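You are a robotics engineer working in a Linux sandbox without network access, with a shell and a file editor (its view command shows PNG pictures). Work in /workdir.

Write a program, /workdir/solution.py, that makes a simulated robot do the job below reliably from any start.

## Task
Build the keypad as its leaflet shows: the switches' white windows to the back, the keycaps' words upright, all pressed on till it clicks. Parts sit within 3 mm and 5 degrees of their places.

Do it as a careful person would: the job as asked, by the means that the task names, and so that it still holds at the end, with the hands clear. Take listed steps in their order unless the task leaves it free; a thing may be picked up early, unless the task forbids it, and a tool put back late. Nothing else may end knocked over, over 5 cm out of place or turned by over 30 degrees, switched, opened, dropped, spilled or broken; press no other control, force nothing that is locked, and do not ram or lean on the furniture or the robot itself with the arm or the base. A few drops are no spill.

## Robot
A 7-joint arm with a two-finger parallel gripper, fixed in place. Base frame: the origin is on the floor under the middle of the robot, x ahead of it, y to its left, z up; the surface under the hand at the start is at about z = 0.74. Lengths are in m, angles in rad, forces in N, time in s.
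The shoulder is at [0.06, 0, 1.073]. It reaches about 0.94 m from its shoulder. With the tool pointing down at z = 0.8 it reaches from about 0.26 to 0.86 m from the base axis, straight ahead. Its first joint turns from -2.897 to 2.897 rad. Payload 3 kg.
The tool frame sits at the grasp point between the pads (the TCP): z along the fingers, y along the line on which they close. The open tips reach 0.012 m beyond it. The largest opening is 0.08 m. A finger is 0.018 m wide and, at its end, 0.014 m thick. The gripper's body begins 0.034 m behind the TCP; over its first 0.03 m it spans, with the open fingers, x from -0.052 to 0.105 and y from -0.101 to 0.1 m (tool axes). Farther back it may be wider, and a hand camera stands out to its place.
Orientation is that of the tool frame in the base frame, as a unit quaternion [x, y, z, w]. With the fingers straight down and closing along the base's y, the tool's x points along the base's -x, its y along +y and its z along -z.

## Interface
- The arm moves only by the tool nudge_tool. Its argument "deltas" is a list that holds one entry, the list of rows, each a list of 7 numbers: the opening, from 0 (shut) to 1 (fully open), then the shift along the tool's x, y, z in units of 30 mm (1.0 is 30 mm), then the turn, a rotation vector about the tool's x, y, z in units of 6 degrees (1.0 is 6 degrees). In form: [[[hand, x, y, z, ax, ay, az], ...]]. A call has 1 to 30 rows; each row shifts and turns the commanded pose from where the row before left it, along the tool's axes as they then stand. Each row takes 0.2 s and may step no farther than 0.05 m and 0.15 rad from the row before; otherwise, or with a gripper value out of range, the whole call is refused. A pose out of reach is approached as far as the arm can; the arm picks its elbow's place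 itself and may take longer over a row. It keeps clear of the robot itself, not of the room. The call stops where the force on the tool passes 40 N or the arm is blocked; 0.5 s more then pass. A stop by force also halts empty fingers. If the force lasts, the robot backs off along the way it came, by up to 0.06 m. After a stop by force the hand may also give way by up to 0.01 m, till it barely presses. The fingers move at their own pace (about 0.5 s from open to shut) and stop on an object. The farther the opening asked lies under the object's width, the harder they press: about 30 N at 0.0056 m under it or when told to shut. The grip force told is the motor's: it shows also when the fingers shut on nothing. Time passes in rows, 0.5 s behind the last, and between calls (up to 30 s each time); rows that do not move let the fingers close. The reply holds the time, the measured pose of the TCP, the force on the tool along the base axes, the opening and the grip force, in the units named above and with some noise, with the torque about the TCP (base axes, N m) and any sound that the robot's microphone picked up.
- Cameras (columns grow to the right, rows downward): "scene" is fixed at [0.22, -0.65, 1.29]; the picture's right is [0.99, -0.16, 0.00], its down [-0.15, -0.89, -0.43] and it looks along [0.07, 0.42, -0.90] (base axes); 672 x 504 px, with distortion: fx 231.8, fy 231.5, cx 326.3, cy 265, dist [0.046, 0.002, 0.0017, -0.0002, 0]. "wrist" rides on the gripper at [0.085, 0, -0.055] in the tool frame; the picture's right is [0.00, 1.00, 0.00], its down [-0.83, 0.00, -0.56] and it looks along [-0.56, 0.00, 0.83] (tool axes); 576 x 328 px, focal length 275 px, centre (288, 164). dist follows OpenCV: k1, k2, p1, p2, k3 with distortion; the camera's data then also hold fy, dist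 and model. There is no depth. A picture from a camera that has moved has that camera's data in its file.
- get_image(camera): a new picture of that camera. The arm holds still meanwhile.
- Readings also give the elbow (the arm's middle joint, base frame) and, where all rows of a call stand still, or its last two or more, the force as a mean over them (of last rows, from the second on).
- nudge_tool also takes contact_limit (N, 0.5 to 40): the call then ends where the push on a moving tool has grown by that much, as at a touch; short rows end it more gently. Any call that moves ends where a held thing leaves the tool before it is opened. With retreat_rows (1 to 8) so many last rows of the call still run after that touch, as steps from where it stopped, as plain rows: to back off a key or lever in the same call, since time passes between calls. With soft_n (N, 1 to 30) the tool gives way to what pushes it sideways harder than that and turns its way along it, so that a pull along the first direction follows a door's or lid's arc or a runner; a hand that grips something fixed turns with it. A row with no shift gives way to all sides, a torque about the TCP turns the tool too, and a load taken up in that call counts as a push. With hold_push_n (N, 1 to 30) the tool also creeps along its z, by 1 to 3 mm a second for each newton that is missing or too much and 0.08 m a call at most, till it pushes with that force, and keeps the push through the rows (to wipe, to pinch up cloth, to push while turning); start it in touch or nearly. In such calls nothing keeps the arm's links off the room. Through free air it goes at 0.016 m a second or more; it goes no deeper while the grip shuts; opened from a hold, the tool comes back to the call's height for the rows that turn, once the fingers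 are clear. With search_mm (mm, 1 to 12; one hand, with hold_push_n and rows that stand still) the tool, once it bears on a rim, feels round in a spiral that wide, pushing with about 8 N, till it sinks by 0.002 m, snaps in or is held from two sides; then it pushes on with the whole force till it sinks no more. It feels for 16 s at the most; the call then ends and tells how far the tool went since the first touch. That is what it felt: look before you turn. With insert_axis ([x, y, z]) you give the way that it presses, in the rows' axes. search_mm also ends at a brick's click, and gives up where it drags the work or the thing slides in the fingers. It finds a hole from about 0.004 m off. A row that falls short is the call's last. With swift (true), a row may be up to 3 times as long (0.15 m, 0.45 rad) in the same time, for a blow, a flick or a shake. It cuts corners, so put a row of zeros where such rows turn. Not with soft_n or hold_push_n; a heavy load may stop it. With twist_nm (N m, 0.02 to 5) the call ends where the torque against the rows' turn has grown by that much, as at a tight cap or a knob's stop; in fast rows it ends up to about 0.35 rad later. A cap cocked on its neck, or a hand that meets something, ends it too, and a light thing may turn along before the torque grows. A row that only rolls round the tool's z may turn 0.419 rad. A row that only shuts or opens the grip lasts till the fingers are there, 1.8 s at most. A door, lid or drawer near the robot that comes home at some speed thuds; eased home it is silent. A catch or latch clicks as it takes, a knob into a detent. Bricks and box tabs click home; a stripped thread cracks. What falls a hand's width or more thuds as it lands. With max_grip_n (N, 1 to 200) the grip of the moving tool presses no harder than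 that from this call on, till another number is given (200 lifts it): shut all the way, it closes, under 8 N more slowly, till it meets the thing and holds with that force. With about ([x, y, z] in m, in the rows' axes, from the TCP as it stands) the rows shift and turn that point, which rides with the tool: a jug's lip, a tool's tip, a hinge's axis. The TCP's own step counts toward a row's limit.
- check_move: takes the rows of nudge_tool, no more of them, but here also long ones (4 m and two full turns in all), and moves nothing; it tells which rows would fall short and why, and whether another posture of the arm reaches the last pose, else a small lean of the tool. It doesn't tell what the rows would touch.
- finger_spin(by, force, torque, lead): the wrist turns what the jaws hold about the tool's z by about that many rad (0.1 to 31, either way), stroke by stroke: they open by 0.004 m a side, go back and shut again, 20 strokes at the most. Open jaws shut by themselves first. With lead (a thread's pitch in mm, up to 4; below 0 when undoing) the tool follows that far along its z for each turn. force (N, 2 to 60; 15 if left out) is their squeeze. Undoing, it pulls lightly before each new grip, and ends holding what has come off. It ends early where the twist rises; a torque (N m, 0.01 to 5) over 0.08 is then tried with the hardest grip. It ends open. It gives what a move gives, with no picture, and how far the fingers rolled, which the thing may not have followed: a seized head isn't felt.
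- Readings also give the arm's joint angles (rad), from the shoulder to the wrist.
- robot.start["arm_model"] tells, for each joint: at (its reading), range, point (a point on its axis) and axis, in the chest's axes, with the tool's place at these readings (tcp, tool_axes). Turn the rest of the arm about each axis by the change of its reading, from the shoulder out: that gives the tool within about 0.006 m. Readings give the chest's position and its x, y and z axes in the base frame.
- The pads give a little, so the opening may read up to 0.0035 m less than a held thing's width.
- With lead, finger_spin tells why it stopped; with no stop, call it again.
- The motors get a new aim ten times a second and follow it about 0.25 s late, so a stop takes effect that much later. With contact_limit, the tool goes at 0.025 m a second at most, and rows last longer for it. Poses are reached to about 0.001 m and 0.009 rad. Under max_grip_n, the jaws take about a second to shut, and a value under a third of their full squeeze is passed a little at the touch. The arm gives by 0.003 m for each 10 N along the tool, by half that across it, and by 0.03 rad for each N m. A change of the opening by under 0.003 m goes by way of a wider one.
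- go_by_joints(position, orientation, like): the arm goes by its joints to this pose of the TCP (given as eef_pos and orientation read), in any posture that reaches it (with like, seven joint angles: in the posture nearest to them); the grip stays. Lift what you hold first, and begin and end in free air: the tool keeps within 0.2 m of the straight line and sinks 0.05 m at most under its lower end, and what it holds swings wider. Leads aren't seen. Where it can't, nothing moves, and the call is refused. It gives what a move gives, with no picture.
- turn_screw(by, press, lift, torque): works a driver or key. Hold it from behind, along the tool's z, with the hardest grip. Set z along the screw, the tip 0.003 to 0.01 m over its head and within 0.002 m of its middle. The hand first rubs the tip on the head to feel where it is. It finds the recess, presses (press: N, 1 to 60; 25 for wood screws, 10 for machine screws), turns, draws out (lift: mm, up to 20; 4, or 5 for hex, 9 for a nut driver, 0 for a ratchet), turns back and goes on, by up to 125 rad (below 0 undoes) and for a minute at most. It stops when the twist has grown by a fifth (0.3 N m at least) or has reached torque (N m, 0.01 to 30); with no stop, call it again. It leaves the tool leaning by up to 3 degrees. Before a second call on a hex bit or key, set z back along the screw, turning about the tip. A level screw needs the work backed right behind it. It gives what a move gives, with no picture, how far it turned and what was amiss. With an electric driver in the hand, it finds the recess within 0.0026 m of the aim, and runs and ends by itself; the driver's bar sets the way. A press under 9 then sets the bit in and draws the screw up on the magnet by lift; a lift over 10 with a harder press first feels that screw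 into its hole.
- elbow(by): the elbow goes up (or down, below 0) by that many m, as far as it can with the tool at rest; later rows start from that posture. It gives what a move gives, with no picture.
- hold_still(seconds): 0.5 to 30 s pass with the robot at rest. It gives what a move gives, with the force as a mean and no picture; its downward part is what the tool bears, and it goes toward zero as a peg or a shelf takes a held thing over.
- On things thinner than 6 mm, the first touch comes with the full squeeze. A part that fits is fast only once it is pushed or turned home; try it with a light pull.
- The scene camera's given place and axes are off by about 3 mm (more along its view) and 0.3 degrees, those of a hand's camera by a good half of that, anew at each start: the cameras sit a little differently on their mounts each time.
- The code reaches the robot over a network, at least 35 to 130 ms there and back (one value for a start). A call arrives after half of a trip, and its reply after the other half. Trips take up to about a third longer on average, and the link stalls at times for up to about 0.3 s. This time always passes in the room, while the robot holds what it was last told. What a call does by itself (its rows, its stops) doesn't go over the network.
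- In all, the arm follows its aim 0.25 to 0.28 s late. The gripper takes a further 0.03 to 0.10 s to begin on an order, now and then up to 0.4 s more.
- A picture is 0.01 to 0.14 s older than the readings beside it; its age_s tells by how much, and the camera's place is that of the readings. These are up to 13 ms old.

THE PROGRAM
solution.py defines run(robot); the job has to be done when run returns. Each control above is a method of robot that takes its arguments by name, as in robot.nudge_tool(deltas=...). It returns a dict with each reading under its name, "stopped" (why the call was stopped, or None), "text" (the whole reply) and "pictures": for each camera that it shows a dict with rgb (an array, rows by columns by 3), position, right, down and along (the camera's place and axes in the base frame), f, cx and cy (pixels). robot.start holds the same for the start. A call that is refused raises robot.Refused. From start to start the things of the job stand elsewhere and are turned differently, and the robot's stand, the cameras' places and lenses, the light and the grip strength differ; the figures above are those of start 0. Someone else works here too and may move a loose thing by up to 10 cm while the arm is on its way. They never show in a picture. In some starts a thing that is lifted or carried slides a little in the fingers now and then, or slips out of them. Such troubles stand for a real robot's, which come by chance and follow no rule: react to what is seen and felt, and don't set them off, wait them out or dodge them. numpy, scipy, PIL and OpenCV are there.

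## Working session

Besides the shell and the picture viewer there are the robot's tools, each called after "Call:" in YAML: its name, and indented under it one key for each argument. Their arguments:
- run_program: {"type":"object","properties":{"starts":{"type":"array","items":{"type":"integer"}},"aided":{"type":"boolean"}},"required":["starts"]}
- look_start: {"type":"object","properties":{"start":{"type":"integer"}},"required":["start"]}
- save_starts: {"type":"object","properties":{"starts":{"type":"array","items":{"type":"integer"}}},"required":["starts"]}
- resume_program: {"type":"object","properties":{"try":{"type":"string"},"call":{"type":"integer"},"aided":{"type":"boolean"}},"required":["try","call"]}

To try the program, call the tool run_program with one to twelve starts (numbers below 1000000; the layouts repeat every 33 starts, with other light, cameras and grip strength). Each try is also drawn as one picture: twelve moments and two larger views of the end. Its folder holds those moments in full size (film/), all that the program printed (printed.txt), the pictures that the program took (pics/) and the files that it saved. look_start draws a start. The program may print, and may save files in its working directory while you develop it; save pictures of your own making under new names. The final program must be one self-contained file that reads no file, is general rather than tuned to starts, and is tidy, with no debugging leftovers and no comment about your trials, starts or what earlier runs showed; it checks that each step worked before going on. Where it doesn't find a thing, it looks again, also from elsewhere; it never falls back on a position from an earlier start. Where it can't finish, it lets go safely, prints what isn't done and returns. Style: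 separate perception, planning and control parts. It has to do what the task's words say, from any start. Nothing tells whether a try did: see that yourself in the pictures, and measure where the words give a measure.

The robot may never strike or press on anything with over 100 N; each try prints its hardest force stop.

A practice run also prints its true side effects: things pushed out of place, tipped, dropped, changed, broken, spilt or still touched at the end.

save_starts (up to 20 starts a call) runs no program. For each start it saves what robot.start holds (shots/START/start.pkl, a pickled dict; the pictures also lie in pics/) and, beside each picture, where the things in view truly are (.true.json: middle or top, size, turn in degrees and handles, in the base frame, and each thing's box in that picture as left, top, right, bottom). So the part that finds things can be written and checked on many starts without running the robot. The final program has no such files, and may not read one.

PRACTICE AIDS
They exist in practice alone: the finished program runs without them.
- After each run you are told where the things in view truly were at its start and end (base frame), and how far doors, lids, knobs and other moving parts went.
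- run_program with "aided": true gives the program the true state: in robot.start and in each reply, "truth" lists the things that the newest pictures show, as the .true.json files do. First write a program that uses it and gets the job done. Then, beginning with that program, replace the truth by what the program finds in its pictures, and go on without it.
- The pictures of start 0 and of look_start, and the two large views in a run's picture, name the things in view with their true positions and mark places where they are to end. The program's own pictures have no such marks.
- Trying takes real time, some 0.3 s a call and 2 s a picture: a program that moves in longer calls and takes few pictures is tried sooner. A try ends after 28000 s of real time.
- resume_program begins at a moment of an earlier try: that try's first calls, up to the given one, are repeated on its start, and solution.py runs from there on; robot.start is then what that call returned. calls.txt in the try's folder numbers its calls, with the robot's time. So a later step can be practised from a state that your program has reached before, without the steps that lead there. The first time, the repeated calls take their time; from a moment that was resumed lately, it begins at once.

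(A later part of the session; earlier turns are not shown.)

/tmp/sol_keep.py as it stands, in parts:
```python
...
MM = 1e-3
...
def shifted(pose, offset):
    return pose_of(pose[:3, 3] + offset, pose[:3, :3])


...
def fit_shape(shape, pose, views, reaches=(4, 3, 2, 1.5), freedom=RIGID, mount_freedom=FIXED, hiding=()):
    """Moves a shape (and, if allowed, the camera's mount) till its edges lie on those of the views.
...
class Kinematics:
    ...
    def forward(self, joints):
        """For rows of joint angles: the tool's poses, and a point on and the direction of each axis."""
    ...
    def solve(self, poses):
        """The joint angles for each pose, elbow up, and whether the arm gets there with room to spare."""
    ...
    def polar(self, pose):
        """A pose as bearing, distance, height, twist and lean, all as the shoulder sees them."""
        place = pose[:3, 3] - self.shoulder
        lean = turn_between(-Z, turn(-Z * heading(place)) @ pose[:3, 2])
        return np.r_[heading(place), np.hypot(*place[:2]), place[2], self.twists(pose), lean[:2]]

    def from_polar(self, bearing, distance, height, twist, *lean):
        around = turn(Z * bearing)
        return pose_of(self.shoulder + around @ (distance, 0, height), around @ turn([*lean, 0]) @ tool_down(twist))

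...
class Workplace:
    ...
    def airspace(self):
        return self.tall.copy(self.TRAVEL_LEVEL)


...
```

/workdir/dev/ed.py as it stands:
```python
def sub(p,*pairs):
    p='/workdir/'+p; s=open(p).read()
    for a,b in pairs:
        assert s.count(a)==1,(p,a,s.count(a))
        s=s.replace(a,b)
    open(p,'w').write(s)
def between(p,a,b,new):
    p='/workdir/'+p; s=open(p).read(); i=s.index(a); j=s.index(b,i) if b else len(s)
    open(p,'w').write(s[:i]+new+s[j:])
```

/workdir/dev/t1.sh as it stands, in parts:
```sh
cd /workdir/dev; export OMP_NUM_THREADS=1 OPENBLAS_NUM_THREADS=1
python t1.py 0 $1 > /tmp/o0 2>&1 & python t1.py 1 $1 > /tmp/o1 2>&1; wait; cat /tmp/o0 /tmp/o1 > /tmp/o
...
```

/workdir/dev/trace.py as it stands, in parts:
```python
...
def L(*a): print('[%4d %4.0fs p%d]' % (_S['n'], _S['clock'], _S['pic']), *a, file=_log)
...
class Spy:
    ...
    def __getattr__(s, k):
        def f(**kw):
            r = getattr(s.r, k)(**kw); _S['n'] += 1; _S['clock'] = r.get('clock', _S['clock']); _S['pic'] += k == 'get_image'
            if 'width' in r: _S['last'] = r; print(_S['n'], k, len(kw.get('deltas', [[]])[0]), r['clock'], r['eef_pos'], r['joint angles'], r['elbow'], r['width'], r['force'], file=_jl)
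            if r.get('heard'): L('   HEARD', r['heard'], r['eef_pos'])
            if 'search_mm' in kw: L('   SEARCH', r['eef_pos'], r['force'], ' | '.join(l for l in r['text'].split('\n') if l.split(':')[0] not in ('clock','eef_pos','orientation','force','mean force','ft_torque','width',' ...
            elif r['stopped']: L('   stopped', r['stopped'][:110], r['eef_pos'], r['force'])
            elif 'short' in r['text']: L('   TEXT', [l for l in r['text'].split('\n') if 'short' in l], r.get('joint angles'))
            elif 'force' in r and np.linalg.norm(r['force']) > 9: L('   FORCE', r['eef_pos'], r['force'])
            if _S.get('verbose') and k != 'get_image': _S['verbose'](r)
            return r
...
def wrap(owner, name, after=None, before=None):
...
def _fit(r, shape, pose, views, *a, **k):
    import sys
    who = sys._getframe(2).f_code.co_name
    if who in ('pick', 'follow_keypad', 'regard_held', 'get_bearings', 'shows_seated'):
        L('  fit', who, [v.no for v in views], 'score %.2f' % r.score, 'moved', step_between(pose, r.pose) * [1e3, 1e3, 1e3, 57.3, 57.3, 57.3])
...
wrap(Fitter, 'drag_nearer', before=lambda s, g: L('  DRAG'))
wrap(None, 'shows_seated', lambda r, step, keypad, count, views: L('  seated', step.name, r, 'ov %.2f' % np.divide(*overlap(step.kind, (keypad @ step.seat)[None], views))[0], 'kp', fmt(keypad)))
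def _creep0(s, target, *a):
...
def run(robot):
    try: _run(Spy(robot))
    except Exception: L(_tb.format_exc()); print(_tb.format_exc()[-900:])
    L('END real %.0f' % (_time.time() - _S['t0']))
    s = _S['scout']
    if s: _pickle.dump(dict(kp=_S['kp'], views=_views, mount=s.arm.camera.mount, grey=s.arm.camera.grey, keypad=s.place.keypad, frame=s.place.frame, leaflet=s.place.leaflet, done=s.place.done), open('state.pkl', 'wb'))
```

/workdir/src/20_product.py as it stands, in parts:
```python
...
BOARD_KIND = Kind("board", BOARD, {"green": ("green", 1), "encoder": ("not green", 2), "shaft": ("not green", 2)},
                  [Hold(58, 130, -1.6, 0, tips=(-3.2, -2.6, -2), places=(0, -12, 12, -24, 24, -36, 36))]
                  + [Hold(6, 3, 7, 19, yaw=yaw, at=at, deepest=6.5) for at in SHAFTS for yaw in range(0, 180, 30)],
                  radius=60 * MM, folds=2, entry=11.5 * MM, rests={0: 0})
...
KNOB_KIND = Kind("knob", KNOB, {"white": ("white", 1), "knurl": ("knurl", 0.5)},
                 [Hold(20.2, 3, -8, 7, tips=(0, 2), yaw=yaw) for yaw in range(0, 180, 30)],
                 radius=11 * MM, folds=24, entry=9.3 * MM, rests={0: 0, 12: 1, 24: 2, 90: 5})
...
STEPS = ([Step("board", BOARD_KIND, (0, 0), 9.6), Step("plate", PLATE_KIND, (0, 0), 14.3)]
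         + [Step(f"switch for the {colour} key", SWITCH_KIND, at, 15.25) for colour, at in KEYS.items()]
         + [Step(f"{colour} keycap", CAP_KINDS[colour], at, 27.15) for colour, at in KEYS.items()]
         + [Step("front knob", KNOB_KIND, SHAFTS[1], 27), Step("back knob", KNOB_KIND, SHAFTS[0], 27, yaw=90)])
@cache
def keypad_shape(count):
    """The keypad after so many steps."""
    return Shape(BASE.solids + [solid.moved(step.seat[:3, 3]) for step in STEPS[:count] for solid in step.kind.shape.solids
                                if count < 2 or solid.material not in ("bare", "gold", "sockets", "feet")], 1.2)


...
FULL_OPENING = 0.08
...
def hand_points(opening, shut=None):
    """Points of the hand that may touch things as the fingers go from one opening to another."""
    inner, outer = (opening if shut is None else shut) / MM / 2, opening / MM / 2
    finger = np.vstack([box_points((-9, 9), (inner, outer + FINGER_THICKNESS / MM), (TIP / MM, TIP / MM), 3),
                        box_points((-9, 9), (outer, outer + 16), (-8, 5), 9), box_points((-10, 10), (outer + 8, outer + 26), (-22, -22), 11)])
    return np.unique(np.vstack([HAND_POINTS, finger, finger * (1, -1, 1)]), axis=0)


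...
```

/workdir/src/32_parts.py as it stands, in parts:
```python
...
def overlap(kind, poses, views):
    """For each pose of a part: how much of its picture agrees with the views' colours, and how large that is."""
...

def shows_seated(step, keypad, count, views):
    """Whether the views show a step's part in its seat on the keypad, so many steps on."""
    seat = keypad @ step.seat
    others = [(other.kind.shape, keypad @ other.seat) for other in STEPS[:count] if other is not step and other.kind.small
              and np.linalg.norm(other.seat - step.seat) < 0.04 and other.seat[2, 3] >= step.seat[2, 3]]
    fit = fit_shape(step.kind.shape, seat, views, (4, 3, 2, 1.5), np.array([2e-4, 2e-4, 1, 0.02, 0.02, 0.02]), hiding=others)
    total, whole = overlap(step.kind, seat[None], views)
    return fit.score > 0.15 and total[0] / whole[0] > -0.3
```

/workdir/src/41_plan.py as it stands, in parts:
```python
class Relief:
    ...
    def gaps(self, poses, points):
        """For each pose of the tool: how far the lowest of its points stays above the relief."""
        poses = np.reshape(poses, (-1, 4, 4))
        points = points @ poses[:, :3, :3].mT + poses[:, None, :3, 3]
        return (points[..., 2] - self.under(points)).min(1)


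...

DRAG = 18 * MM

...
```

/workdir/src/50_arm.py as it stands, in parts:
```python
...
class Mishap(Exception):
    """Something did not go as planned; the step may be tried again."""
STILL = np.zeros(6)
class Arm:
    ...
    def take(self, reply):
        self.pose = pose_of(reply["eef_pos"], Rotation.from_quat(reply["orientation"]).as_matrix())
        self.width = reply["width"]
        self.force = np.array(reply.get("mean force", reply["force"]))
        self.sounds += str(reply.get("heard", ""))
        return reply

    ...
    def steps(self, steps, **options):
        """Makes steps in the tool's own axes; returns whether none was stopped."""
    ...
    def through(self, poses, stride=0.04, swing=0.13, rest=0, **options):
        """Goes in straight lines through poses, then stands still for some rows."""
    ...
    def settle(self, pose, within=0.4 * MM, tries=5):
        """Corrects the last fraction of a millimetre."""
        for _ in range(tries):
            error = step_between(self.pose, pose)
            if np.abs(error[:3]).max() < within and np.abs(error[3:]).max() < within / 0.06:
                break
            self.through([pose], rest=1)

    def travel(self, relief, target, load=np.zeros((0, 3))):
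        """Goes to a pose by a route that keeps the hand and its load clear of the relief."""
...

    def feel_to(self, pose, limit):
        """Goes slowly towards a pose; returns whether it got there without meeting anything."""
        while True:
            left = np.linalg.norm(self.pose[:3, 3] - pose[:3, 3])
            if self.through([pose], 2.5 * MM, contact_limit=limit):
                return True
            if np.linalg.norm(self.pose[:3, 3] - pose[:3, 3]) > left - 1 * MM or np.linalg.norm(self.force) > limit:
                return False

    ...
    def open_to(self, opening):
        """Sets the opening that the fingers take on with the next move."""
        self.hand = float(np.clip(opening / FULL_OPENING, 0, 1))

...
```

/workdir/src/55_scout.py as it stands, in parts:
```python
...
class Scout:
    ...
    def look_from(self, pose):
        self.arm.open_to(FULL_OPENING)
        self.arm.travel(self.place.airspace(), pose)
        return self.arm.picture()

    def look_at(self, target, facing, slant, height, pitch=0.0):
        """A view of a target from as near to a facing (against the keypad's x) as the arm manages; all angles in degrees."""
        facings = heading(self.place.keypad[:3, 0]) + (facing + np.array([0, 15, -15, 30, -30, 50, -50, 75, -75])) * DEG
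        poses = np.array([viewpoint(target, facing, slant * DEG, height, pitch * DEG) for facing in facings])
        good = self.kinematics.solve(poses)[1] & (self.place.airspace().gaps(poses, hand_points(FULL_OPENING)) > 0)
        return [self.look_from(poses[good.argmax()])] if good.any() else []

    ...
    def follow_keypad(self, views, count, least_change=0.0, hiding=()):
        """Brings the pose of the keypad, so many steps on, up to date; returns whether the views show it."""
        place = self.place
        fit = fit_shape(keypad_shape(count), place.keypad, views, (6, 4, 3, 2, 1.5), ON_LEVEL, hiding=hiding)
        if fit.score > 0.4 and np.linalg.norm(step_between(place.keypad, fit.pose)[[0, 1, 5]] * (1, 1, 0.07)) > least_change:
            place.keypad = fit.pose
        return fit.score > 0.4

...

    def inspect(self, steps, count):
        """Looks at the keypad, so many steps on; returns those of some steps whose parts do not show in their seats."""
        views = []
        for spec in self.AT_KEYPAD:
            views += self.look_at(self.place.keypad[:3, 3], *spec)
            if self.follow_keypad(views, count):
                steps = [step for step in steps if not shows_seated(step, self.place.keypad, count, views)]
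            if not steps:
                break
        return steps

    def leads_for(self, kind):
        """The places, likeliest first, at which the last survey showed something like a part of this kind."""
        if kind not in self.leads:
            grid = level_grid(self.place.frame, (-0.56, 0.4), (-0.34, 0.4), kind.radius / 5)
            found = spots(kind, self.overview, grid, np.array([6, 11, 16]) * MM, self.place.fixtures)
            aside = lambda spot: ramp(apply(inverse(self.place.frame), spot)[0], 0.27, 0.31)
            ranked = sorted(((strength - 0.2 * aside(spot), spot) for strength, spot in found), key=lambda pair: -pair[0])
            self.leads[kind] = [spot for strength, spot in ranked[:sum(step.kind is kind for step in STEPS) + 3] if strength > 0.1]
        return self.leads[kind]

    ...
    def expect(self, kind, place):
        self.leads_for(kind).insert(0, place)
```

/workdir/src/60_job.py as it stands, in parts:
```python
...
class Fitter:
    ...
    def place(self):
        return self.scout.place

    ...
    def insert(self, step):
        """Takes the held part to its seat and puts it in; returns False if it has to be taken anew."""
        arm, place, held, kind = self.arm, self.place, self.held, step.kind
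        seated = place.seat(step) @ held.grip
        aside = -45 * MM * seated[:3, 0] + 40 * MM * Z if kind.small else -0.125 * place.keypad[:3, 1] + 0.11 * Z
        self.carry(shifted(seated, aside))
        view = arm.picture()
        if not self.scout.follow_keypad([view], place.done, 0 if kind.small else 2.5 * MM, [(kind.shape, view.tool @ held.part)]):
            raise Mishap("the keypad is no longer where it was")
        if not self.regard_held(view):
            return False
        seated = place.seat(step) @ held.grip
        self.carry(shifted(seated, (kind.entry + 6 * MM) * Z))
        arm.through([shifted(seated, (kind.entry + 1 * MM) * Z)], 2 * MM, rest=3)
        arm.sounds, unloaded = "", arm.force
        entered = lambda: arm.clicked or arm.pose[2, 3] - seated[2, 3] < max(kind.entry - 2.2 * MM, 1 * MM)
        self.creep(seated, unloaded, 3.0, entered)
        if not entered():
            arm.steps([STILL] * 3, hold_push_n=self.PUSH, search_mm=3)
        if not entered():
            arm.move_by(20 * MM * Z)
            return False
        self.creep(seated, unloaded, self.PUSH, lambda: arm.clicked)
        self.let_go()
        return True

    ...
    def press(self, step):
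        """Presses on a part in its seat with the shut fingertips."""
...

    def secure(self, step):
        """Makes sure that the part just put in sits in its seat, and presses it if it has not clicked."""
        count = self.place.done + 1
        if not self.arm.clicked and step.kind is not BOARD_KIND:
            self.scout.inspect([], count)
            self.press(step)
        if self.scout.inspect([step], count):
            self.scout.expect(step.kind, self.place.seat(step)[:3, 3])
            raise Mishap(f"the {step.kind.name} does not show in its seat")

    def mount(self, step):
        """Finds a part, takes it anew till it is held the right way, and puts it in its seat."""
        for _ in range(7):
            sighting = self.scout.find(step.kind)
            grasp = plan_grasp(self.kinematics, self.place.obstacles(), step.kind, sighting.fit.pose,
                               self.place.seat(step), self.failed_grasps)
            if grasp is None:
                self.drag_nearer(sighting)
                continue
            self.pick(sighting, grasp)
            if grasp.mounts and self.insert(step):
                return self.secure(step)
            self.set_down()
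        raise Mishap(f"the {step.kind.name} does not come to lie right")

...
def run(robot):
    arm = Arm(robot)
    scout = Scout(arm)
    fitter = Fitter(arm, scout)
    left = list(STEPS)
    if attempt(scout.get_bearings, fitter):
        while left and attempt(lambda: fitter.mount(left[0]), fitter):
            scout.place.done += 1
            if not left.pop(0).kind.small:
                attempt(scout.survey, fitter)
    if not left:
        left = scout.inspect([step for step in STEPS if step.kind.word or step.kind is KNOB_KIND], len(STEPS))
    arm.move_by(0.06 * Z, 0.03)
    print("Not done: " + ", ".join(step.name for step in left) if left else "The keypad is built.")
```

```bash
cd /workdir; cat > /tmp/e.py <<'EOF'
import sys; sys.path.insert(0,'/workdir/dev')
from ed import *
between('src/32_parts.py','def shows_seated',None,'''def rise_of(step, keypad, count, views):
    """How far above its seat the views show a step's part on the keypad, so many steps on; infinite if it is not there."""
    seat = keypad @ step.seat
    others = [(other.kind.shape, keypad @ other.seat) for other in STEPS[:count] if other is not step and other.kind.small
              and np.linalg.norm((other.seat - step.seat)[:3, 3]) < 0.04 and other.seat[2, 3] >= step.seat[2, 3]]
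    fit = fit_shape(step.kind.shape, seat, views, (6, 4, 3, 2, 1.5), np.array([2e-4, 2e-4, 1, 0.02, 0.02, 0.02]), hiding=others)
    total, whole = overlap(step.kind, fit.pose[None], views)
    return fit.pose[2, 3] - seat[2, 3] if fit.score > 0.28 and total[0] / whole[0] > 0.2 else np.inf
''')
between('src/55_scout.py','    def inspect(','    def leads_for(','''    def inspect(self, steps, count):
        """Looks at the keypad, so many steps on, from more sides while in doubt; returns how far some steps' parts are from home."""
        views, rises = [], np.full(len(steps), np.inf)
        for spec in self.AT_KEYPAD:
            views += self.look_at(self.place.keypad[:3, 3], *spec)
            if self.follow_keypad(views, count):
                rises = np.abs([rise_of(step, self.place.keypad, count, views) for step in steps])
                if (rises < SEAT_PLAY).all():
                    break
        return rises

''')
sub('src/55_scout.py',('''        self.arm.open_to(FULL_OPENING)
        self.arm.travel(self.place.airspace(), pose)''','''        self.arm.straighten(self.place.airspace())
        self.arm.open_to(FULL_OPENING)
        self.arm.travel(self.place.airspace(), pose)'''))
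sub('src/20_product.py',('tips=(0, 2), yaw=yaw','tips=(3, 4), yaw=yaw'),
('''@cache
def keypad_shape''','''SEAT_PLAY = 1.9 * MM


@cache
def keypad_shape'''))
between('src/60_job.py','    def secure(','    def mount(','''    def secure(self, step):
        """Makes sure that the part just put in is home, and presses it if it has not clicked or stands proud."""
        count = self.place.done + 1
        rise = self.scout.inspect([step], count)[0]
        if rise < 6 * MM and (rise > SEAT_PLAY or not self.arm.clicked and step.kind is not BOARD_KIND):
            self.press(step)
            rise = self.scout.inspect([step], count)[0]
        if rise > (3 * MM if self.arm.clicked else SEAT_PLAY):
            self.scout.expect(step.kind, self.place.seat(step)[:3, 3])
            raise Mishap(f"the {step.kind.name} does not show in its seat")

''')
sub('src/60_job.py',('''        left = scout.inspect([step for step in STEPS if step.kind.word or step.kind is KNOB_KIND], len(STEPS))
''','''        topmost = [step for step in STEPS if step.kind.word or step.kind is KNOB_KIND]
        left = [step for step, rise in zip(topmost, scout.inspect(topmost, len(STEPS))) if rise > 3 * MM]
'''),
('''        arm.through([shifted(seated, (kind.entry + 1 * MM) * Z)], 2 * MM, rest=3)
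''','''        arm.through([shifted(seated, (kind.entry + 1.5 * MM) * Z)], 2 * MM, rest=2)
        arm.settle(shifted(seated, (kind.entry + 1.5 * MM) * Z), 0.6 * MM, 3)
        arm.steps([STILL] * 3)
'''))
sub('src/50_arm.py',('''        self.width = reply["width"]
''','''        self.joints, self.width = np.array(reply["joint angles"]), reply["width"]
'''),
('''    def feel_to(''','''    def straighten(self, relief):
        """Swings the elbow back upright where it has drifted aside and there is room to do so."""
        pose = plan_straightening(self.kinematics, relief, self.pose, self.joints) if abs(self.joints[2]) > 0.55 else None
        if pose is not None:
            self.take(self.robot.go_by_joints(position=pose[:3, 3].tolist(), like=self.kinematics.solve(pose)[0][0].tolist(),
                                              orientation=Rotation.from_matrix(pose[:3, :3]).as_quat().tolist()))
            self.aim = self.pose

    def feel_to('''))
sub('src/41_plan.py',('''DRAG = 18''','''def plan_straightening(kinematics, relief, pose, joints):
    """A pose to which the arm can swing by its joints, clear of the relief, to get its elbow upright; None if there is none."""
    bearing, distance, height, *rest = kinematics.polar(pose)
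    for farthest, rise in ((1, 0.03), (0.65, 0.08), (0.5, 0.15)):
        target = kinematics.from_polar(bearing, min(distance, farthest), min(height + rise, 1.05), *rest)
        upright, fits = kinematics.solve(target)
        if fits[0] and relief.gaps(kinematics.forward(np.linspace(joints, upright[0], 20))[0], hand_points(FULL_OPENING)).min() > 0:
            return target
    return None


DRAG = 18'''))
s=open('/workdir/dev/trace.py').read()
s=s.replace("'shows_seated')","'rise_of')").replace("wrap(None, 'shows_seated', lambda r, step, keypad, count, views: L('  seated', step.name, r,","wrap(None, 'rise_of', lambda r, step, keypad, count, views: L('  seated', step.name, '%.1f' % (r * 1e3),")
s=s.replace("            if 'width' in r: _S['last'] = r;","            if 'width' in r: _S['calls'].append((k, kw, {a: b for a, b in r.items() if a not in ('pictures', 'text')})); _S['last'] = r;").replace("kp={})","kp={}, calls=[])").replace("dict(kp=_S['kp'],","dict(calls=_S['calls'], kp=_S['kp'],")
open('/workdir/dev/trace.py','w').write(s)
EOF
python /tmp/e.py && sh dev/build.sh; cat > dev/lg.sh <<'EOF'
#!/bin/bash
# summary of logs
for d in "$@"; do echo "== $d"; grep -E "MISHAP|FORCE|passed its|left the|TEXT|PRESS|DRAG|NO GRASP|pop|thud|nothing at|Error|END|seated.*( inf | -?[2-9]\.[0-9] ov| 1\.[6-9] ov)" /workdir/runs/$d/log.txt | grep -v "fit rise" | cut -c1-${W:-150} | sed 's/ q \[.*//' ; echo "search $(grep -c SEARCH /workdir/runs/$d/log.txt) picks $(grep -c picked /workdir/runs/$d/log.txt) surveys $(grep -c '] survey' /workdir/runs/$d/log.txt) joints $(grep -c go_by /workdir/runs/$d/joints.txt)"; done
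EOF
chmod +x dev/lg.sh
```

```text
1742 solution.py
```

Call:
run_program:
  starts: [67,74,75,70,71,72,84,87]

```text
start 67: the program ran to its end; ended at 1020 s after 517 calls; force stops 0; side effects: none; picture: runs/033_start67/film.png
truly, at the start (base frame, m): keypad board middle [0.365, -0.584, 0.764], turned -135.0 degrees; switch plate middle [0.428, -0.646, 0.754], turned -135.0 degrees; key switch middle [0.151, -0.459, 0.749], turned -43.0 degrees; red keycap middle [0.083, -0.682, 0.751], turned 36.0 degrees; key switch middle [0.213, -0.586, 0.749], turned 56.0 degrees; green keycap middle [0.302, -0.357, 0.745], turned 96.0 degrees; key switch middle [0.529, -0.501, 0.755], turned 160.0 degrees; yellow keycap middle [0.014, -0.585, 0.745], turned -165.0 degrees; key switch middle [0.195, -0.404, 0.749], turned 105.0 degrees; blue keycap middle [0.326, -0.764, 0.745], turned 178.0 degrees; key switch middle [0.227, -0.365, 0.749], turned 52.0 degrees; white keycap middle [0.286, -0.74, 0.745], turned 122.0 degrees; key switch middle [0.387, -0.201, 0.749], turned -57.0 degrees; purple keycap middle [0.266, -0.393, 0.745], turned -42.0 degrees; key switch middle [0.546, -0.536, 0.749], turned -89.0 degrees; orange keycap middle [0.148, -0.662, 0.751], turned 148.0 degrees
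truly, at the end (base frame, m): keypad board middle [0.286, -0.506, 0.769], turned -135.0 degrees; switch plate middle [0.286, -0.505, 0.764], turned -135.0 degrees; yellow keycap middle [0.079, -0.562, 0.745], turned -154.0 degrees; blue keycap middle [0.326, -0.764, 0.745], turned 178.0 degrees; white keycap middle [0.286, -0.74, 0.745], turned 122.0 degrees; orange keycap middle [0.148, -0.662, 0.751], turned 148.0 degrees; knurled knob middle [0.307, -0.685, 0.748], turned 136.0 degrees; knurled knob middle [-0.009, -0.548, 0.748], turned 157.0 degrees; plate rest middle [0.396, -0.615, 0.747], turned -135.0 degrees; keycap board middle [0.18, -0.682, 0.743], turned -135.0 degrees; keypad base middle [0.286, -0.505, 0.756], turned -135.0 degrees; copper heat sink middle [0.148, -0.833, 0.756], turned -135.0 degrees; keypad leaflet middle [0.539, -0.755, 0.873], turned -136.0 degrees; copper heat sink middle [0.199, -0.884, 0.756], turned -135.0 degrees; copper heat sink middle [0.097, -0.782, 0.756], turned -135.0 degrees; module board middle [0.1, -0.83, 0.748], turned -135.0 degrees
Trouble: the fingers met something beside the plate.
Trouble: the white keycap is no longer as it was seen.
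Trouble: the white keycap is no longer as it was seen.
Trouble: the white keycap is no longer as it was seen.
Trouble: the white keycap is no longer as it was seen.
Trouble: the fingers do not hold the white keycap as they should.
Not done: white keycap, green keycap, purple keycap, yellow keycap, orange keycap, blue keycap, front knob, back knob

start 74: the program ran to its end; ended at 1321 s after 676 calls; force stops 1, the hardest at 40 N; side effects: none; picture: runs/033_start74/film.png
truly, at the start (base frame, m): keypad board middle [0.593, 0.393, 0.764], turned 133.0 degrees; switch plate middle [0.7, 0.414, 0.754], turned -45.0 degrees; red keycap middle [0.616, -0.05, 0.745], turned -168.0 degrees; key switch middle [0.439, 0.287, 0.749], turned 11.0 degrees; green keycap middle [0.511, 0.159, 0.745], turned 152.0 degrees; key switch middle [0.601, 0.136, 0.749], turned 87.0 degrees; yellow keycap middle [0.764, 0.135, 0.751], turned 47.0 degrees; blue keycap middle [0.779, 0.33, 0.745], turned 153.0 degrees; white keycap middle [0.631, 0.086, 0.745], turned -99.0 degrees; purple keycap middle [0.571, 0.167, 0.745], turned 158.0 degrees; orange keycap middle [0.682, 0.151, 0.751], turned 161.0 degrees; knurled knob middle [0.719, 0.275, 0.748], turned -162.0 degrees; keypad base middle [0.576, 0.286, 0.756], turned -45.0 degrees
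truly, at the end (base frame, m): keypad board middle [0.576, 0.286, 0.769], turned -45.0 degrees; switch plate middle [0.576, 0.286, 0.764], turned -45.0 degrees; green keycap middle [0.511, 0.159, 0.745], turned 152.0 degrees; yellow keycap middle [0.766, 0.133, 0.751], turned 46.0 degrees; blue keycap middle [0.779, 0.33, 0.745], turned 153.0 degrees; white keycap middle [0.631, 0.086, 0.745], turned -99.0 degrees; knurled knob middle [0.727, 0.269, 0.748], turned -137.0 degrees; knurled knob middle [0.851, 0.298, 0.748], turned 99.0 degrees; copper heat sink middle [0.955, 0.199, 0.756], turned -45.0 degrees; copper heat sink middle [0.904, 0.148, 0.756], turned -45.0 degrees; keycap board middle [0.755, 0.179, 0.743], turned -46.0 degrees; computer module middle [0.998, 0.156, 0.757], turned -45.0 degrees; copper heat sink middle [0.853, 0.098, 0.756], turned -45.0 degrees; computer module middle [0.948, 0.105, 0.757], turned -45.0 degrees; module board middle [0.901, 0.1, 0.748], turned -45.0 degrees; keypad leaflet middle [0.826, 0.531, 0.873], turned -45.0 degrees
Trouble: there is no free way for the arm.
Trouble: the fingers do not hold the white keycap as they should.
Trouble: the fingers do not hold the white keycap as they should.
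Trouble: the white keycap is no longer as it was seen.
Trouble: the fingers do not hold the white keycap as they should.
Trouble: the white keycap is no longer as it was seen.
Not done: white keycap, green keycap, purple keycap, yellow keycap, orange keycap, blue keycap, front knob, back knob

start 75: the program ran to its end; ended at 2166 s after 1133 calls; force stops 2, the hardest at 40 N; side effects: none; picture: runs/033_start75/film.png
truly, at the start (base frame, m): keypad board middle [0.748, -0.208, 0.765], turned 143.0 degrees; switch plate middle [0.809, -0.154, 0.754], turned -90.0 degrees; key switch middle [0.532, -0.232, 0.749], turned -101.0 degrees; red keycap middle [0.5, -0.053, 0.745], turned 106.0 degrees; key switch middle [0.724, 0.154, 0.749], turned -35.0 degrees; green keycap middle [0.738, -0.34, 0.751], turned -160.0 degrees; key switch middle [0.532, 0.11, 0.749], turned -71.0 degrees; yellow keycap middle [0.606, -0.412, 0.751], turned -135.0 degrees; key switch middle [0.582, 0.136, 0.749], turned -55.0 degrees; blue keycap middle [0.424, -0.276, 0.745], turned -152.0 degrees; key switch middle [0.83, 0.011, 0.749], turned 105.0 degrees; white keycap middle [0.441, -0.398, 0.745], turned 131.0 degrees; key switch middle [0.616, -0.014, 0.755], turned -173.0 degrees; purple keycap middle [0.541, -0.358, 0.745], turned -77.0 degrees; key switch middle [0.788, -0.01, 0.755], turned 49.0 degrees; orange keycap middle [0.643, -0.263, 0.745], turned -147.0 degrees
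truly, at the end (base frame, m): keypad board middle [0.61, -0.155, 0.769], turned -90.0 degrees; switch plate middle [0.61, -0.155, 0.764], turned -90.0 degrees; key switch middle [0.594, -0.101, 0.768], turned -90.0 degrees; red keycap middle [0.522, -0.246, 0.748], turned -16.0 degrees; key switch middle [0.626, -0.134, 0.768], turned -90.0 degrees; green keycap middle [0.738, -0.34, 0.751], turned -160.0 degrees; key switch middle [0.594, -0.123, 0.768], turned -90.0 degrees; yellow keycap middle [0.606, -0.412, 0.751], turned -135.0 degrees; key switch middle [0.626, -0.112, 0.768], turned -90.0 degrees; blue keycap middle [0.424, -0.276, 0.745], turned -152.0 degrees; key switch middle [0.594, -0.167, 0.768], turned -90.0 degrees; white keycap middle [0.441, -0.398, 0.745], turned 131.0 degrees; key switch middle [0.594, -0.145, 0.768], turned -90.0 degrees; purple keycap middle [0.541, -0.358, 0.745], turned -77.0 degrees; key switch middle [0.626, -0.156, 0.768], turned -90.0 degrees; orange keycap middle [0.643, -0.263, 0.745], turned -147.0 degrees
Trouble: the fingers do not hold the board as they should.
Trouble: the arm was stopped on its way.
Trouble: the fingers do not hold the board as they should.
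Trouble: the fingers met something beside the plate.
Trouble: the fingers met something beside the plate.
Trouble: the arm was stopped on its way.
Trouble: the red keycap does not come to lie right.
Trouble: the red keycap does not come to lie right.
Trouble: the red keycap does not come to lie right.
Trouble: the red keycap does not come to lie right.
Not done: red keycap, white keycap, green keycap, purple keycap, yellow keycap, orange keycap, blue keycap, front knob, back knob

start 70: the program ran to its end; ended at 1113 s after 590 calls; force stops 0; side effects: none; picture: runs/033_start70/film.png
truly, at the start (base frame, m): keypad board middle [0.32, 0.394, 0.751], turned 111.0 degrees; switch plate middle [0.698, 0.466, 0.754], turned -45.0 degrees; key switch middle [0.465, 0.437, 0.755], turned 77.0 degrees; red keycap middle [0.788, 0.214, 0.751], turned 135.0 degrees; key switch middle [0.375, 0.56, 0.749], turned 52.0 degrees; green keycap middle [0.863, 0.315, 0.745], turned -166.0 degrees; key switch middle [0.513, 0.247, 0.749], turned -148.0 degrees; yellow keycap middle [0.815, 0.284, 0.745], turned 68.0 degrees; key switch middle [0.31, 0.584, 0.749], turned 61.0 degrees; blue keycap middle [0.591, 0.196, 0.75], turned 65.0 degrees; key switch middle [0.514, 0.437, 0.749], turned 127.0 degrees; white keycap middle [0.809, 0.351, 0.745], turned 133.0 degrees; key switch middle [0.463, 0.635, 0.748], turned -123.0 degrees; purple keycap middle [0.761, 0.314, 0.745], turned 113.0 degrees; key switch middle [0.422, 0.305, 0.749], turned -79.0 degrees; orange keycap middle [0.567, 0.046, 0.745], turned -111.0 degrees
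truly, at the end (base frame, m): keypad board middle [0.54, 0.322, 0.769], turned -45.0 degrees; switch plate middle [0.541, 0.322, 0.764], turned -45.0 degrees; key switch middle [0.553, 0.332, 0.768], turned -45.0 degrees; red keycap middle [0.491, 0.348, 0.779], turned -45.0 degrees; key switch middle [0.507, 0.333, 0.768], turned -45.0 degrees; green keycap middle [0.863, 0.315, 0.745], turned -166.0 degrees; key switch middle [0.537, 0.348, 0.768], turned -45.0 degrees; yellow keycap middle [0.815, 0.284, 0.745], turned 68.0 degrees; key switch middle [0.491, 0.348, 0.768], turned -45.0 degrees; blue keycap middle [0.591, 0.196, 0.75], turned 65.0 degrees; key switch middle [0.538, 0.302, 0.768], turned -45.0 degrees; white keycap middle [0.809, 0.351, 0.745], turned 133.0 degrees; key switch middle [0.522, 0.317, 0.768], turned -45.0 degrees; purple keycap middle [0.761, 0.314, 0.745], turned 113.0 degrees; key switch middle [0.521, 0.363, 0.768], turned -45.0 degrees; knurled knob middle [0.514, 0.222, 0.748], turned -125.0 degrees
Trouble: the fingers do not hold the white keycap as they should.
Trouble: the fingers do not hold the white keycap as they should.
Trouble: the fingers do not hold the white keycap as they should.
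Trouble: the white keycap is no longer as it was seen.
Trouble: the fingers do not hold the white keycap as they should.
Not done: white keycap, green keycap, purple keycap, yellow keycap, orange keycap, blue keycap, front knob, back knob

start 71: the program ran to its end; ended at 1084 s after 567 calls; force stops 0; side effects: none; picture: runs/033_start71/film.png
truly, at the start (base frame, m): keypad board middle [0.58, 0.617, 0.759], turned -42.0 degrees; switch plate middle [0.694, 0.489, 0.754], turned -43.0 degrees; key switch middle [0.505, 0.301, 0.749], turned -16.0 degrees; red keycap middle [0.836, 0.388, 0.745], turned -109.0 degrees; key switch middle [0.301, 0.514, 0.749], turned 72.0 degrees; green keycap middle [0.727, 0.209, 0.751], turned 3.0 degrees; key switch middle [0.452, 0.469, 0.755], turned -108.0 degrees; yellow keycap middle [0.565, 0.148, 0.745], turned 1.0 degrees; key switch middle [0.453, 0.277, 0.749], turned 176.0 degrees; blue keycap middle [0.595, 0.183, 0.745], turned 106.0 degrees; key switch middle [0.375, 0.576, 0.749], turned 173.0 degrees; white keycap middle [0.564, 0.255, 0.745], turned 97.0 degrees; key switch middle [0.417, 0.315, 0.749], turned -74.0 degrees; purple keycap middle [0.853, 0.336, 0.745], turned -110.0 degrees; key switch middle [0.593, 0.521, 0.748], turned -117.0 degrees; orange keycap middle [0.633, 0.241, 0.748], turned 143.0 degrees
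truly, at the end (base frame, m): keypad board middle [0.576, 0.357, 0.769], turned -45.0 degrees; switch plate middle [0.576, 0.357, 0.764], turned -45.0 degrees; key switch middle [0.542, 0.368, 0.768], turned -45.0 degrees; red keycap middle [0.526, 0.384, 0.779], turned -45.0 degrees; key switch middle [0.557, 0.353, 0.768], turned -45.0 degrees; green keycap middle [0.727, 0.209, 0.751], turned 3.0 degrees; key switch middle [0.557, 0.399, 0.768], turned -45.0 degrees; yellow keycap middle [0.565, 0.148, 0.745], turned 1.0 degrees; key switch middle [0.588, 0.368, 0.768], turned -45.0 degrees; blue keycap middle [0.595, 0.183, 0.745], turned 106.0 degrees; key switch middle [0.573, 0.337, 0.768], turned -45.0 degrees; white keycap middle [0.564, 0.255, 0.745], turned 97.0 degrees; key switch middle [0.572, 0.383, 0.768], turned -45.0 degrees; purple keycap middle [0.853, 0.336, 0.745], turned -110.0 degrees; key switch middle [0.526, 0.384, 0.768], turned -44.0 degrees; orange keycap middle [0.633, 0.241, 0.748], turned 143.0 degrees
Trouble: the fingers do not hold the white keycap as they should.
Trouble: the white keycap is no longer as it was seen.
Trouble: there is no free way for the arm.
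Trouble: the fingers do not hold the white keycap as they should.
Trouble: the white keycap is no longer as it was seen.
Not done: white keycap, green keycap, purple keycap, yellow keycap, orange keycap, blue keycap, front knob, back knob

start 72: the program ran to its end; ended at 637 s after 325 calls; force stops 0; side effects: none; picture: runs/033_start72/film.png
truly, at the start (base frame, m): keypad board middle [0.815, -0.105, 0.765], turned -10.0 degrees; switch plate middle [0.86, -0.097, 0.754], turned -88.0 degrees; key switch middle [0.464, -0.089, 0.749], turned 109.0 degrees; red keycap middle [0.84, -0.213, 0.745], turned 179.0 degrees; key switch middle [0.506, 0.08, 0.749], turned -163.0 degrees; green keycap middle [0.846, -0.271, 0.745], turned -48.0 degrees; key switch middle [0.68, 0.009, 0.749], turned 179.0 degrees; yellow keycap middle [0.769, -0.226, 0.75], turned 138.0 degrees; key switch middle [0.559, 0.015, 0.749], turned 26.0 degrees; blue keycap middle [0.476, -0.237, 0.745], turned -94.0 degrees; key switch middle [0.582, -0.065, 0.749], turned -71.0 degrees; white keycap middle [0.513, -0.351, 0.745], turned 77.0 degrees; key switch middle [0.826, 0.181, 0.755], turned 80.0 degrees; purple keycap middle [0.683, -0.256, 0.751], turned -128.0 degrees; key switch middle [0.761, 0.107, 0.755], turned 31.0 degrees; orange keycap middle [0.516, -0.128, 0.745], turned -79.0 degrees
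truly, at the end (base frame, m): keypad board middle [0.66, -0.105, 0.769], turned -90.0 degrees; switch plate middle [0.66, -0.105, 0.764], turned -90.0 degrees; key switch middle [0.464, -0.089, 0.749], turned 109.0 degrees; red keycap middle [0.84, -0.213, 0.745], turned 179.0 degrees; key switch middle [0.506, 0.08, 0.749], turned -163.0 degrees; green keycap middle [0.846, -0.271, 0.745], turned -48.0 degrees; key switch middle [0.676, -0.062, 0.768], turned -91.0 degrees; yellow keycap middle [0.769, -0.226, 0.75], turned 138.0 degrees; key switch middle [0.644, -0.073, 0.768], turned -90.0 degrees; blue keycap middle [0.476, -0.237, 0.745], turned -94.0 degrees; key switch middle [0.644, -0.051, 0.768], turned -90.0 degrees; white keycap middle [0.513, -0.351, 0.745], turned 77.0 degrees; key switch middle [0.826, 0.181, 0.755], turned 80.0 degrees; purple keycap middle [0.683, -0.256, 0.751], turned -128.0 degrees; key switch middle [0.746, 0.101, 0.754], turned -156.0 degrees; orange keycap middle [0.516, -0.128, 0.745], turned -79.0 degrees
Trouble: the fingers met something beside the plate.
Trouble: the fingers cannot get at the switch.
Trouble: the fingers cannot get at the switch.
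Trouble: the fingers cannot get at the switch.
Trouble: the fingers cannot get at the switch.
Trouble: the fingers cannot get at the switch.
Not done: switch for the purple key, switch for the yellow key, switch for the orange key, switch for the blue key, red keycap, white keycap, green keycap, purple keycap, yellow keycap, orange keycap, blue keycap, front knob, back knob

start 84: the program ran to its end; ended at 524 s after 262 calls; force stops 0; side effects: none; picture: runs/033_start84/film.png
truly, at the start (base frame, m): keypad board middle [0.652, 0.479, 0.765], turned -56.0 degrees; switch plate middle [0.716, 0.498, 0.754], turned -45.0 degrees; key switch middle [0.644, 0.604, 0.749], turned -127.0 degrees; red keycap middle [0.717, 0.23, 0.751], turned 69.0 degrees; key switch middle [0.449, 0.437, 0.755], turned 70.0 degrees; green keycap middle [0.737, 0.274, 0.751], turned -102.0 degrees; key switch middle [0.543, 0.23, 0.749], turned 114.0 degrees; yellow keycap middle [0.728, 0.361, 0.75], turned -40.0 degrees; key switch middle [0.511, 0.308, 0.749], turned 56.0 degrees; blue keycap middle [0.806, 0.422, 0.745], turned -3.0 degrees; key switch middle [0.423, 0.304, 0.749], turned -177.0 degrees; white keycap middle [0.679, 0.118, 0.745], turned 102.0 degrees; key switch middle [0.33, 0.504, 0.749], turned 40.0 degrees; purple keycap middle [0.594, 0.224, 0.745], turned 107.0 degrees; key switch middle [0.648, 0.269, 0.755], turned -1.0 degrees; orange keycap middle [0.761, 0.345, 0.751], turned -52.0 degrees
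truly, at the end (base frame, m): keypad board middle [0.577, 0.357, 0.769], turned -45.0 degrees; switch plate middle [0.723, 0.506, 0.751], turned -50.0 degrees; key switch middle [0.644, 0.604, 0.749], turned -127.0 degrees; red keycap middle [0.717, 0.23, 0.751], turned 69.0 degrees; key switch middle [0.449, 0.437, 0.755], turned 70.0 degrees; green keycap middle [0.737, 0.274, 0.751], turned -102.0 degrees; key switch middle [0.543, 0.23, 0.749], turned 114.0 degrees; yellow keycap middle [0.728, 0.361, 0.75], turned -40.0 degrees; key switch middle [0.511, 0.308, 0.749], turned 56.0 degrees; blue keycap middle [0.806, 0.422, 0.745], turned -3.0 degrees; key switch middle [0.431, 0.3, 0.748], turned 179.0 degrees; white keycap middle [0.679, 0.118, 0.745], turned 102.0 degrees; key switch middle [0.33, 0.504, 0.749], turned 40.0 degrees; purple keycap middle [0.594, 0.224, 0.745], turned 107.0 degrees; key switch middle [0.648, 0.269, 0.755], turned -1.0 degrees; orange keycap middle [0.761, 0.345, 0.751], turned -52.0 degrees
Trouble: the fingers met something beside the board.
Trouble: the fingers do not hold the plate as they should.
Trouble: the fingers do not hold the plate as they should.
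Trouble: the fingers cannot get at the plate.
Trouble: the fingers cannot get at the plate.
Trouble: the fingers cannot get at the plate.
Not done: plate, switch for the red key, switch for the white key, switch for the green key, switch for the purple key, switch for the yellow key, switch for the orange key, switch for the blue key, red keycap, white keycap, green keycap, purple keycap, yellow keycap, orange keycap, blue keycap, front knob, back knob

start 87: the program ran to its end; ended at 311 s after 145 calls; force stops 0; side effects: none; picture: runs/033_start87/film.png
truly, at the start (base frame, m): keypad board middle [0.456, 0.601, 0.751], turned 45.0 degrees; switch plate middle [0.752, 0.463, 0.754], turned -45.0 degrees; key switch middle [0.596, 0.184, 0.749], turned -115.0 degrees; red keycap middle [0.823, 0.249, 0.751], turned 40.0 degrees; key switch middle [0.595, 0.456, 0.749], turned 102.0 degrees; green keycap middle [0.796, 0.321, 0.751], turned 121.0 degrees; key switch middle [0.398, 0.449, 0.755], turned 170.0 degrees; yellow keycap middle [0.5, 0.243, 0.745], turned 15.0 degrees; key switch middle [0.564, 0.266, 0.749], turned 133.0 degrees; blue keycap middle [0.798, 0.136, 0.751], turned 56.0 degrees; key switch middle [0.536, 0.588, 0.755], turned 2.0 degrees; white keycap middle [0.769, 0.293, 0.751], turned 126.0 degrees; key switch middle [0.556, 0.516, 0.755], turned -90.0 degrees; purple keycap middle [0.886, 0.294, 0.745], turned -16.0 degrees; key switch middle [0.721, 0.278, 0.749], turned -12.0 degrees; orange keycap middle [0.835, 0.349, 0.745], turned 27.0 degrees
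truly, at the end (base frame, m): keypad board middle [0.58, 0.292, 0.765], turned -48.0 degrees; switch plate middle [0.752, 0.463, 0.754], turned -45.0 degrees; key switch middle [0.596, 0.184, 0.749], turned -115.0 degrees; red keycap middle [0.823, 0.249, 0.751], turned 40.0 degrees; key switch middle [0.595, 0.456, 0.749], turned 102.0 degrees; green keycap middle [0.796, 0.321, 0.751], turned 121.0 degrees; key switch middle [0.398, 0.449, 0.755], turned 170.0 degrees; yellow keycap middle [0.5, 0.243, 0.745], turned 15.0 degrees; key switch middle [0.564, 0.266, 0.749], turned 133.0 degrees; blue keycap middle [0.798, 0.136, 0.751], turned 56.0 degrees; key switch middle [0.536, 0.588, 0.755], turned 2.0 degrees; white keycap middle [0.769, 0.293, 0.751], turned 126.0 degrees; key switch middle [0.556, 0.516, 0.755], turned -90.0 degrees; purple keycap middle [0.886, 0.294, 0.745], turned -16.0 degrees; key switch middle [0.721, 0.278, 0.749], turned -12.0 degrees; orange keycap middle [0.835, 0.349, 0.745], turned 27.0 degrees
Trouble: the arm was stopped on its way.
Trouble: the board is no longer as it was seen.
Trouble: the keypad's base is not to be seen.
~~~~~^^^^^^^^^^^^^^^^^^^^^^^^^^^^^^^^^^^^^^^
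  File "solution.py", line 1642, in attempt
    fitter.scout.survey()
    ~~~~~~~~~~~~~~~~~~~^^
  File "solution.py", line 1693, in new
    r = old(*a, **k)
  File "solution.py", line 1350, in survey
    self.regain_keypad()
    ~~~~~~~~~~~~~~~~~~^^
  File "solution.py", line 1371, in regain_keypad
    self.follow_keypad(self.look_at(place.keypad[:3, 3], *self.AT_KEYPAD[0]), place.done)
    ~~~~~~~~~~~~~~~~~~^^^^^^^^^^^^^^^^^^^^^^^^^^^^^^^^^^^^^^^^^^^^^^^^^^^^^^^^^^^^^^^^^^^
  File "solution.py", line 1360, in follow_keypad
    fit = fit_shape(keypad_shape(count), place.keypad, views, (6, 4, 3, 2, 1.5), ON_LEVEL, hiding=hiding)
  File "solution.py", line 1693, in new
    r = old(*a, **k)
  File "solution.py", line 521, in fit_shape
    first, camera = pose, views[0].camera
                          ~~~~~^^^
IndexError: list index out of range
```

```bash
cd /workdir; for s in 67 74 70 71; do echo == $s; awk '/STEP white keycap/{f=1} f' runs/033_start$s/log.txt | grep -E "seen|grasp|MISH|FORCE|passed|nothing" | sed 's/ q \[.*//' | cut -c1-150 | head -7; done; grep -h "seen white" runs/0[23]*/log.txt | awk '{print $NF}' | tr '\n' ' '
```

```text
== 67
[ 397  736s p91]   seen white keycap [90, 91] [ -10.9 -547.9  752.4] yaw -169.9 tilt 72.3 edge 0.45 ov 0.88 word 0.57 0.26 belief 1.02
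[ 397  736s p91]   grasp rest 12 hold 0 r 0.550 twist 84 lean 15 pitch 60 askew 0 open 7.0 tip [3.   1.95]
[ 399  746s p92] MISHAP the white keycap is no longer as it was seen [-0.0143, -0.5403, 0.7897] w 0.0248
[ 419  783s p101]   seen white keycap [100, 101] [  -9.6 -548.5  749.4] yaw -123.6 tilt 118.3 edge 0.54 ov 0.82 word 0.00 0.00 belief 1.43
[ 419  783s p101]   grasp rest 90 hold 1 r 0.547 twist 64 lean 15 pitch 114 askew 0 open 7.0 tip [ 3.81 -8.12]
[ 421  793s p102] MISHAP the white keycap is no longer as it was seen [-0.0102, -0.5347, 0.7885] w 0.0244
[ 442  830s p111]   seen white keycap [110, 111] [  -7.2 -548.3  752.3] yaw -76.5 tilt 86.1 edge 0.49 ov 0.85 word 0.00 0.00 belief 1.19
== 74
[ 527  971s p111]   seen white keycap [110, 111] [719.9 274.7 755.1] yaw -50.7 tilt 41.2 edge 0.35 ov 0.79 word 0.35 0.22 belief 0.50
[ 529  980s p112]   seen white keycap [110, 111, 112] [720.1 275.4 752.5] yaw -11.1 tilt 121.6 edge 0.42 ov 0.80 word 0.00 0.00 belief 0.86
[ 531  989s p113]   seen white keycap [110, 111, 112, 113] [719.8 275.3 756.2] yaw -27.5 tilt 0.0 edge 0.24 ov 0.69 word 0.20 0.24 belief -0.61
[ 531  989s p113]   nothing at [717.97 276.75 756.  ]
[ 536 1005s p115]   seen white keycap [114, 115] [850.5 297.4 753.9] yaw -169.4 tilt 126.4 edge 0.50 ov 0.67 word 0.00 0.00 belief 1.25
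[ 536 1005s p115]   grasp rest -90 hold 0 r 0.845 twist 160 lean 20 pitch 108 askew 0 open 7.0 tip [-5.71 -1.4 ]
[ 544 1024s p116] MISHAP the fingers do not hold the white keycap as they should [0.8508, 0.2958, 0.7627] w 0.0193
== 70
[ 450  842s p91]   seen white keycap [90, 91] [853.8 264.5 752.9] yaw -65.1 tilt 42.3 edge 0.45 ov 0.73 word 0.25 -0.01 belief 1.00
[ 450  842s p91]   grasp rest 12 hold 1 r 0.837 twist 187 lean 18 pitch 60 askew 0 open 7.0 tip [3.   1.95]
[ 458  859s p92] MISHAP the fingers do not hold the white keycap as they should [0.8533, 0.2653, 0.7636] w 0.0191
[ 480  904s p101]   seen white keycap [100, 101] [852.  264.5 752.1] yaw -153.4 tilt 115.4 edge 0.48 ov 0.66 word 0.36 0.48 belief 1.17
[ 480  904s p101]   grasp rest -90 hold 0 r 0.844 twist 182 lean 20 pitch 96 askew 0 open 7.0 tip [ -6.91 -11.57]
[ 498  941s p104]   seen white keycap [103, 104] [513.5 221.3 751.5] yaw -82.4 tilt 114.4 edge 0.49 ov 0.84 word 0.00 0.00 belief 1.22
[ 498  941s p104]   grasp rest -90 hold 0 r 0.502 twist -82 lean 13 pitch 114 askew 0 open 7.0 tip [-4.11 -1.42]
== 71
[ 478  913s p99]   seen white keycap [98, 99] [481.2 351.7 752.3] yaw -92.7 tilt 98.8 edge 0.50 ov 0.84 word 0.00 0.00 belief 1.25
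[ 478  913s p99]   grasp rest 90 hold 1 r 0.544 twist -43 lean 15 pitch 102 askew 0 open 7.0 tip [ 2.93 -2.63]
[ 486  929s p100] MISHAP the fingers do not hold the white keycap as they should [0.4772, 0.3501, 0.7627] w 0.0196
[ 508  967s p109]   seen white keycap [108, 109] [480.6 354.1 752.9] yaw -79.7 tilt 75.3 edge 0.46 ov 0.82 word 0.00 0.00 belief 1.06
[ 508  967s p109]   grasp rest -12 hold 0 r 0.547 twist -84 lean 19 pitch 60 askew 0 open 7.0 tip [-3.    1.95]
[ 510  978s p110] MISHAP the white keycap is no longer as it was seen [0.4717, 0.3525, 0.7893] w 0.025
[ 512  981s p110] MISHAP there is no free way for the arm [0.4718, 0.3525, 0.8142] w 0.025
0.96 0.95 -0.33 1.90 1.83 1.02 1.43 1.19 0.95 0.90 0.51 1.11 0.82 0.48 0.62 1.00 1.17 1.22 1.27 1.22 1.18 1.25 1.06 1.39 1.24 0.50 0.86 -0.61 1.25 0.47 0.30 0.85 -0.24 1.13 1.09 0.86 0.29 0.37 1.35 
```

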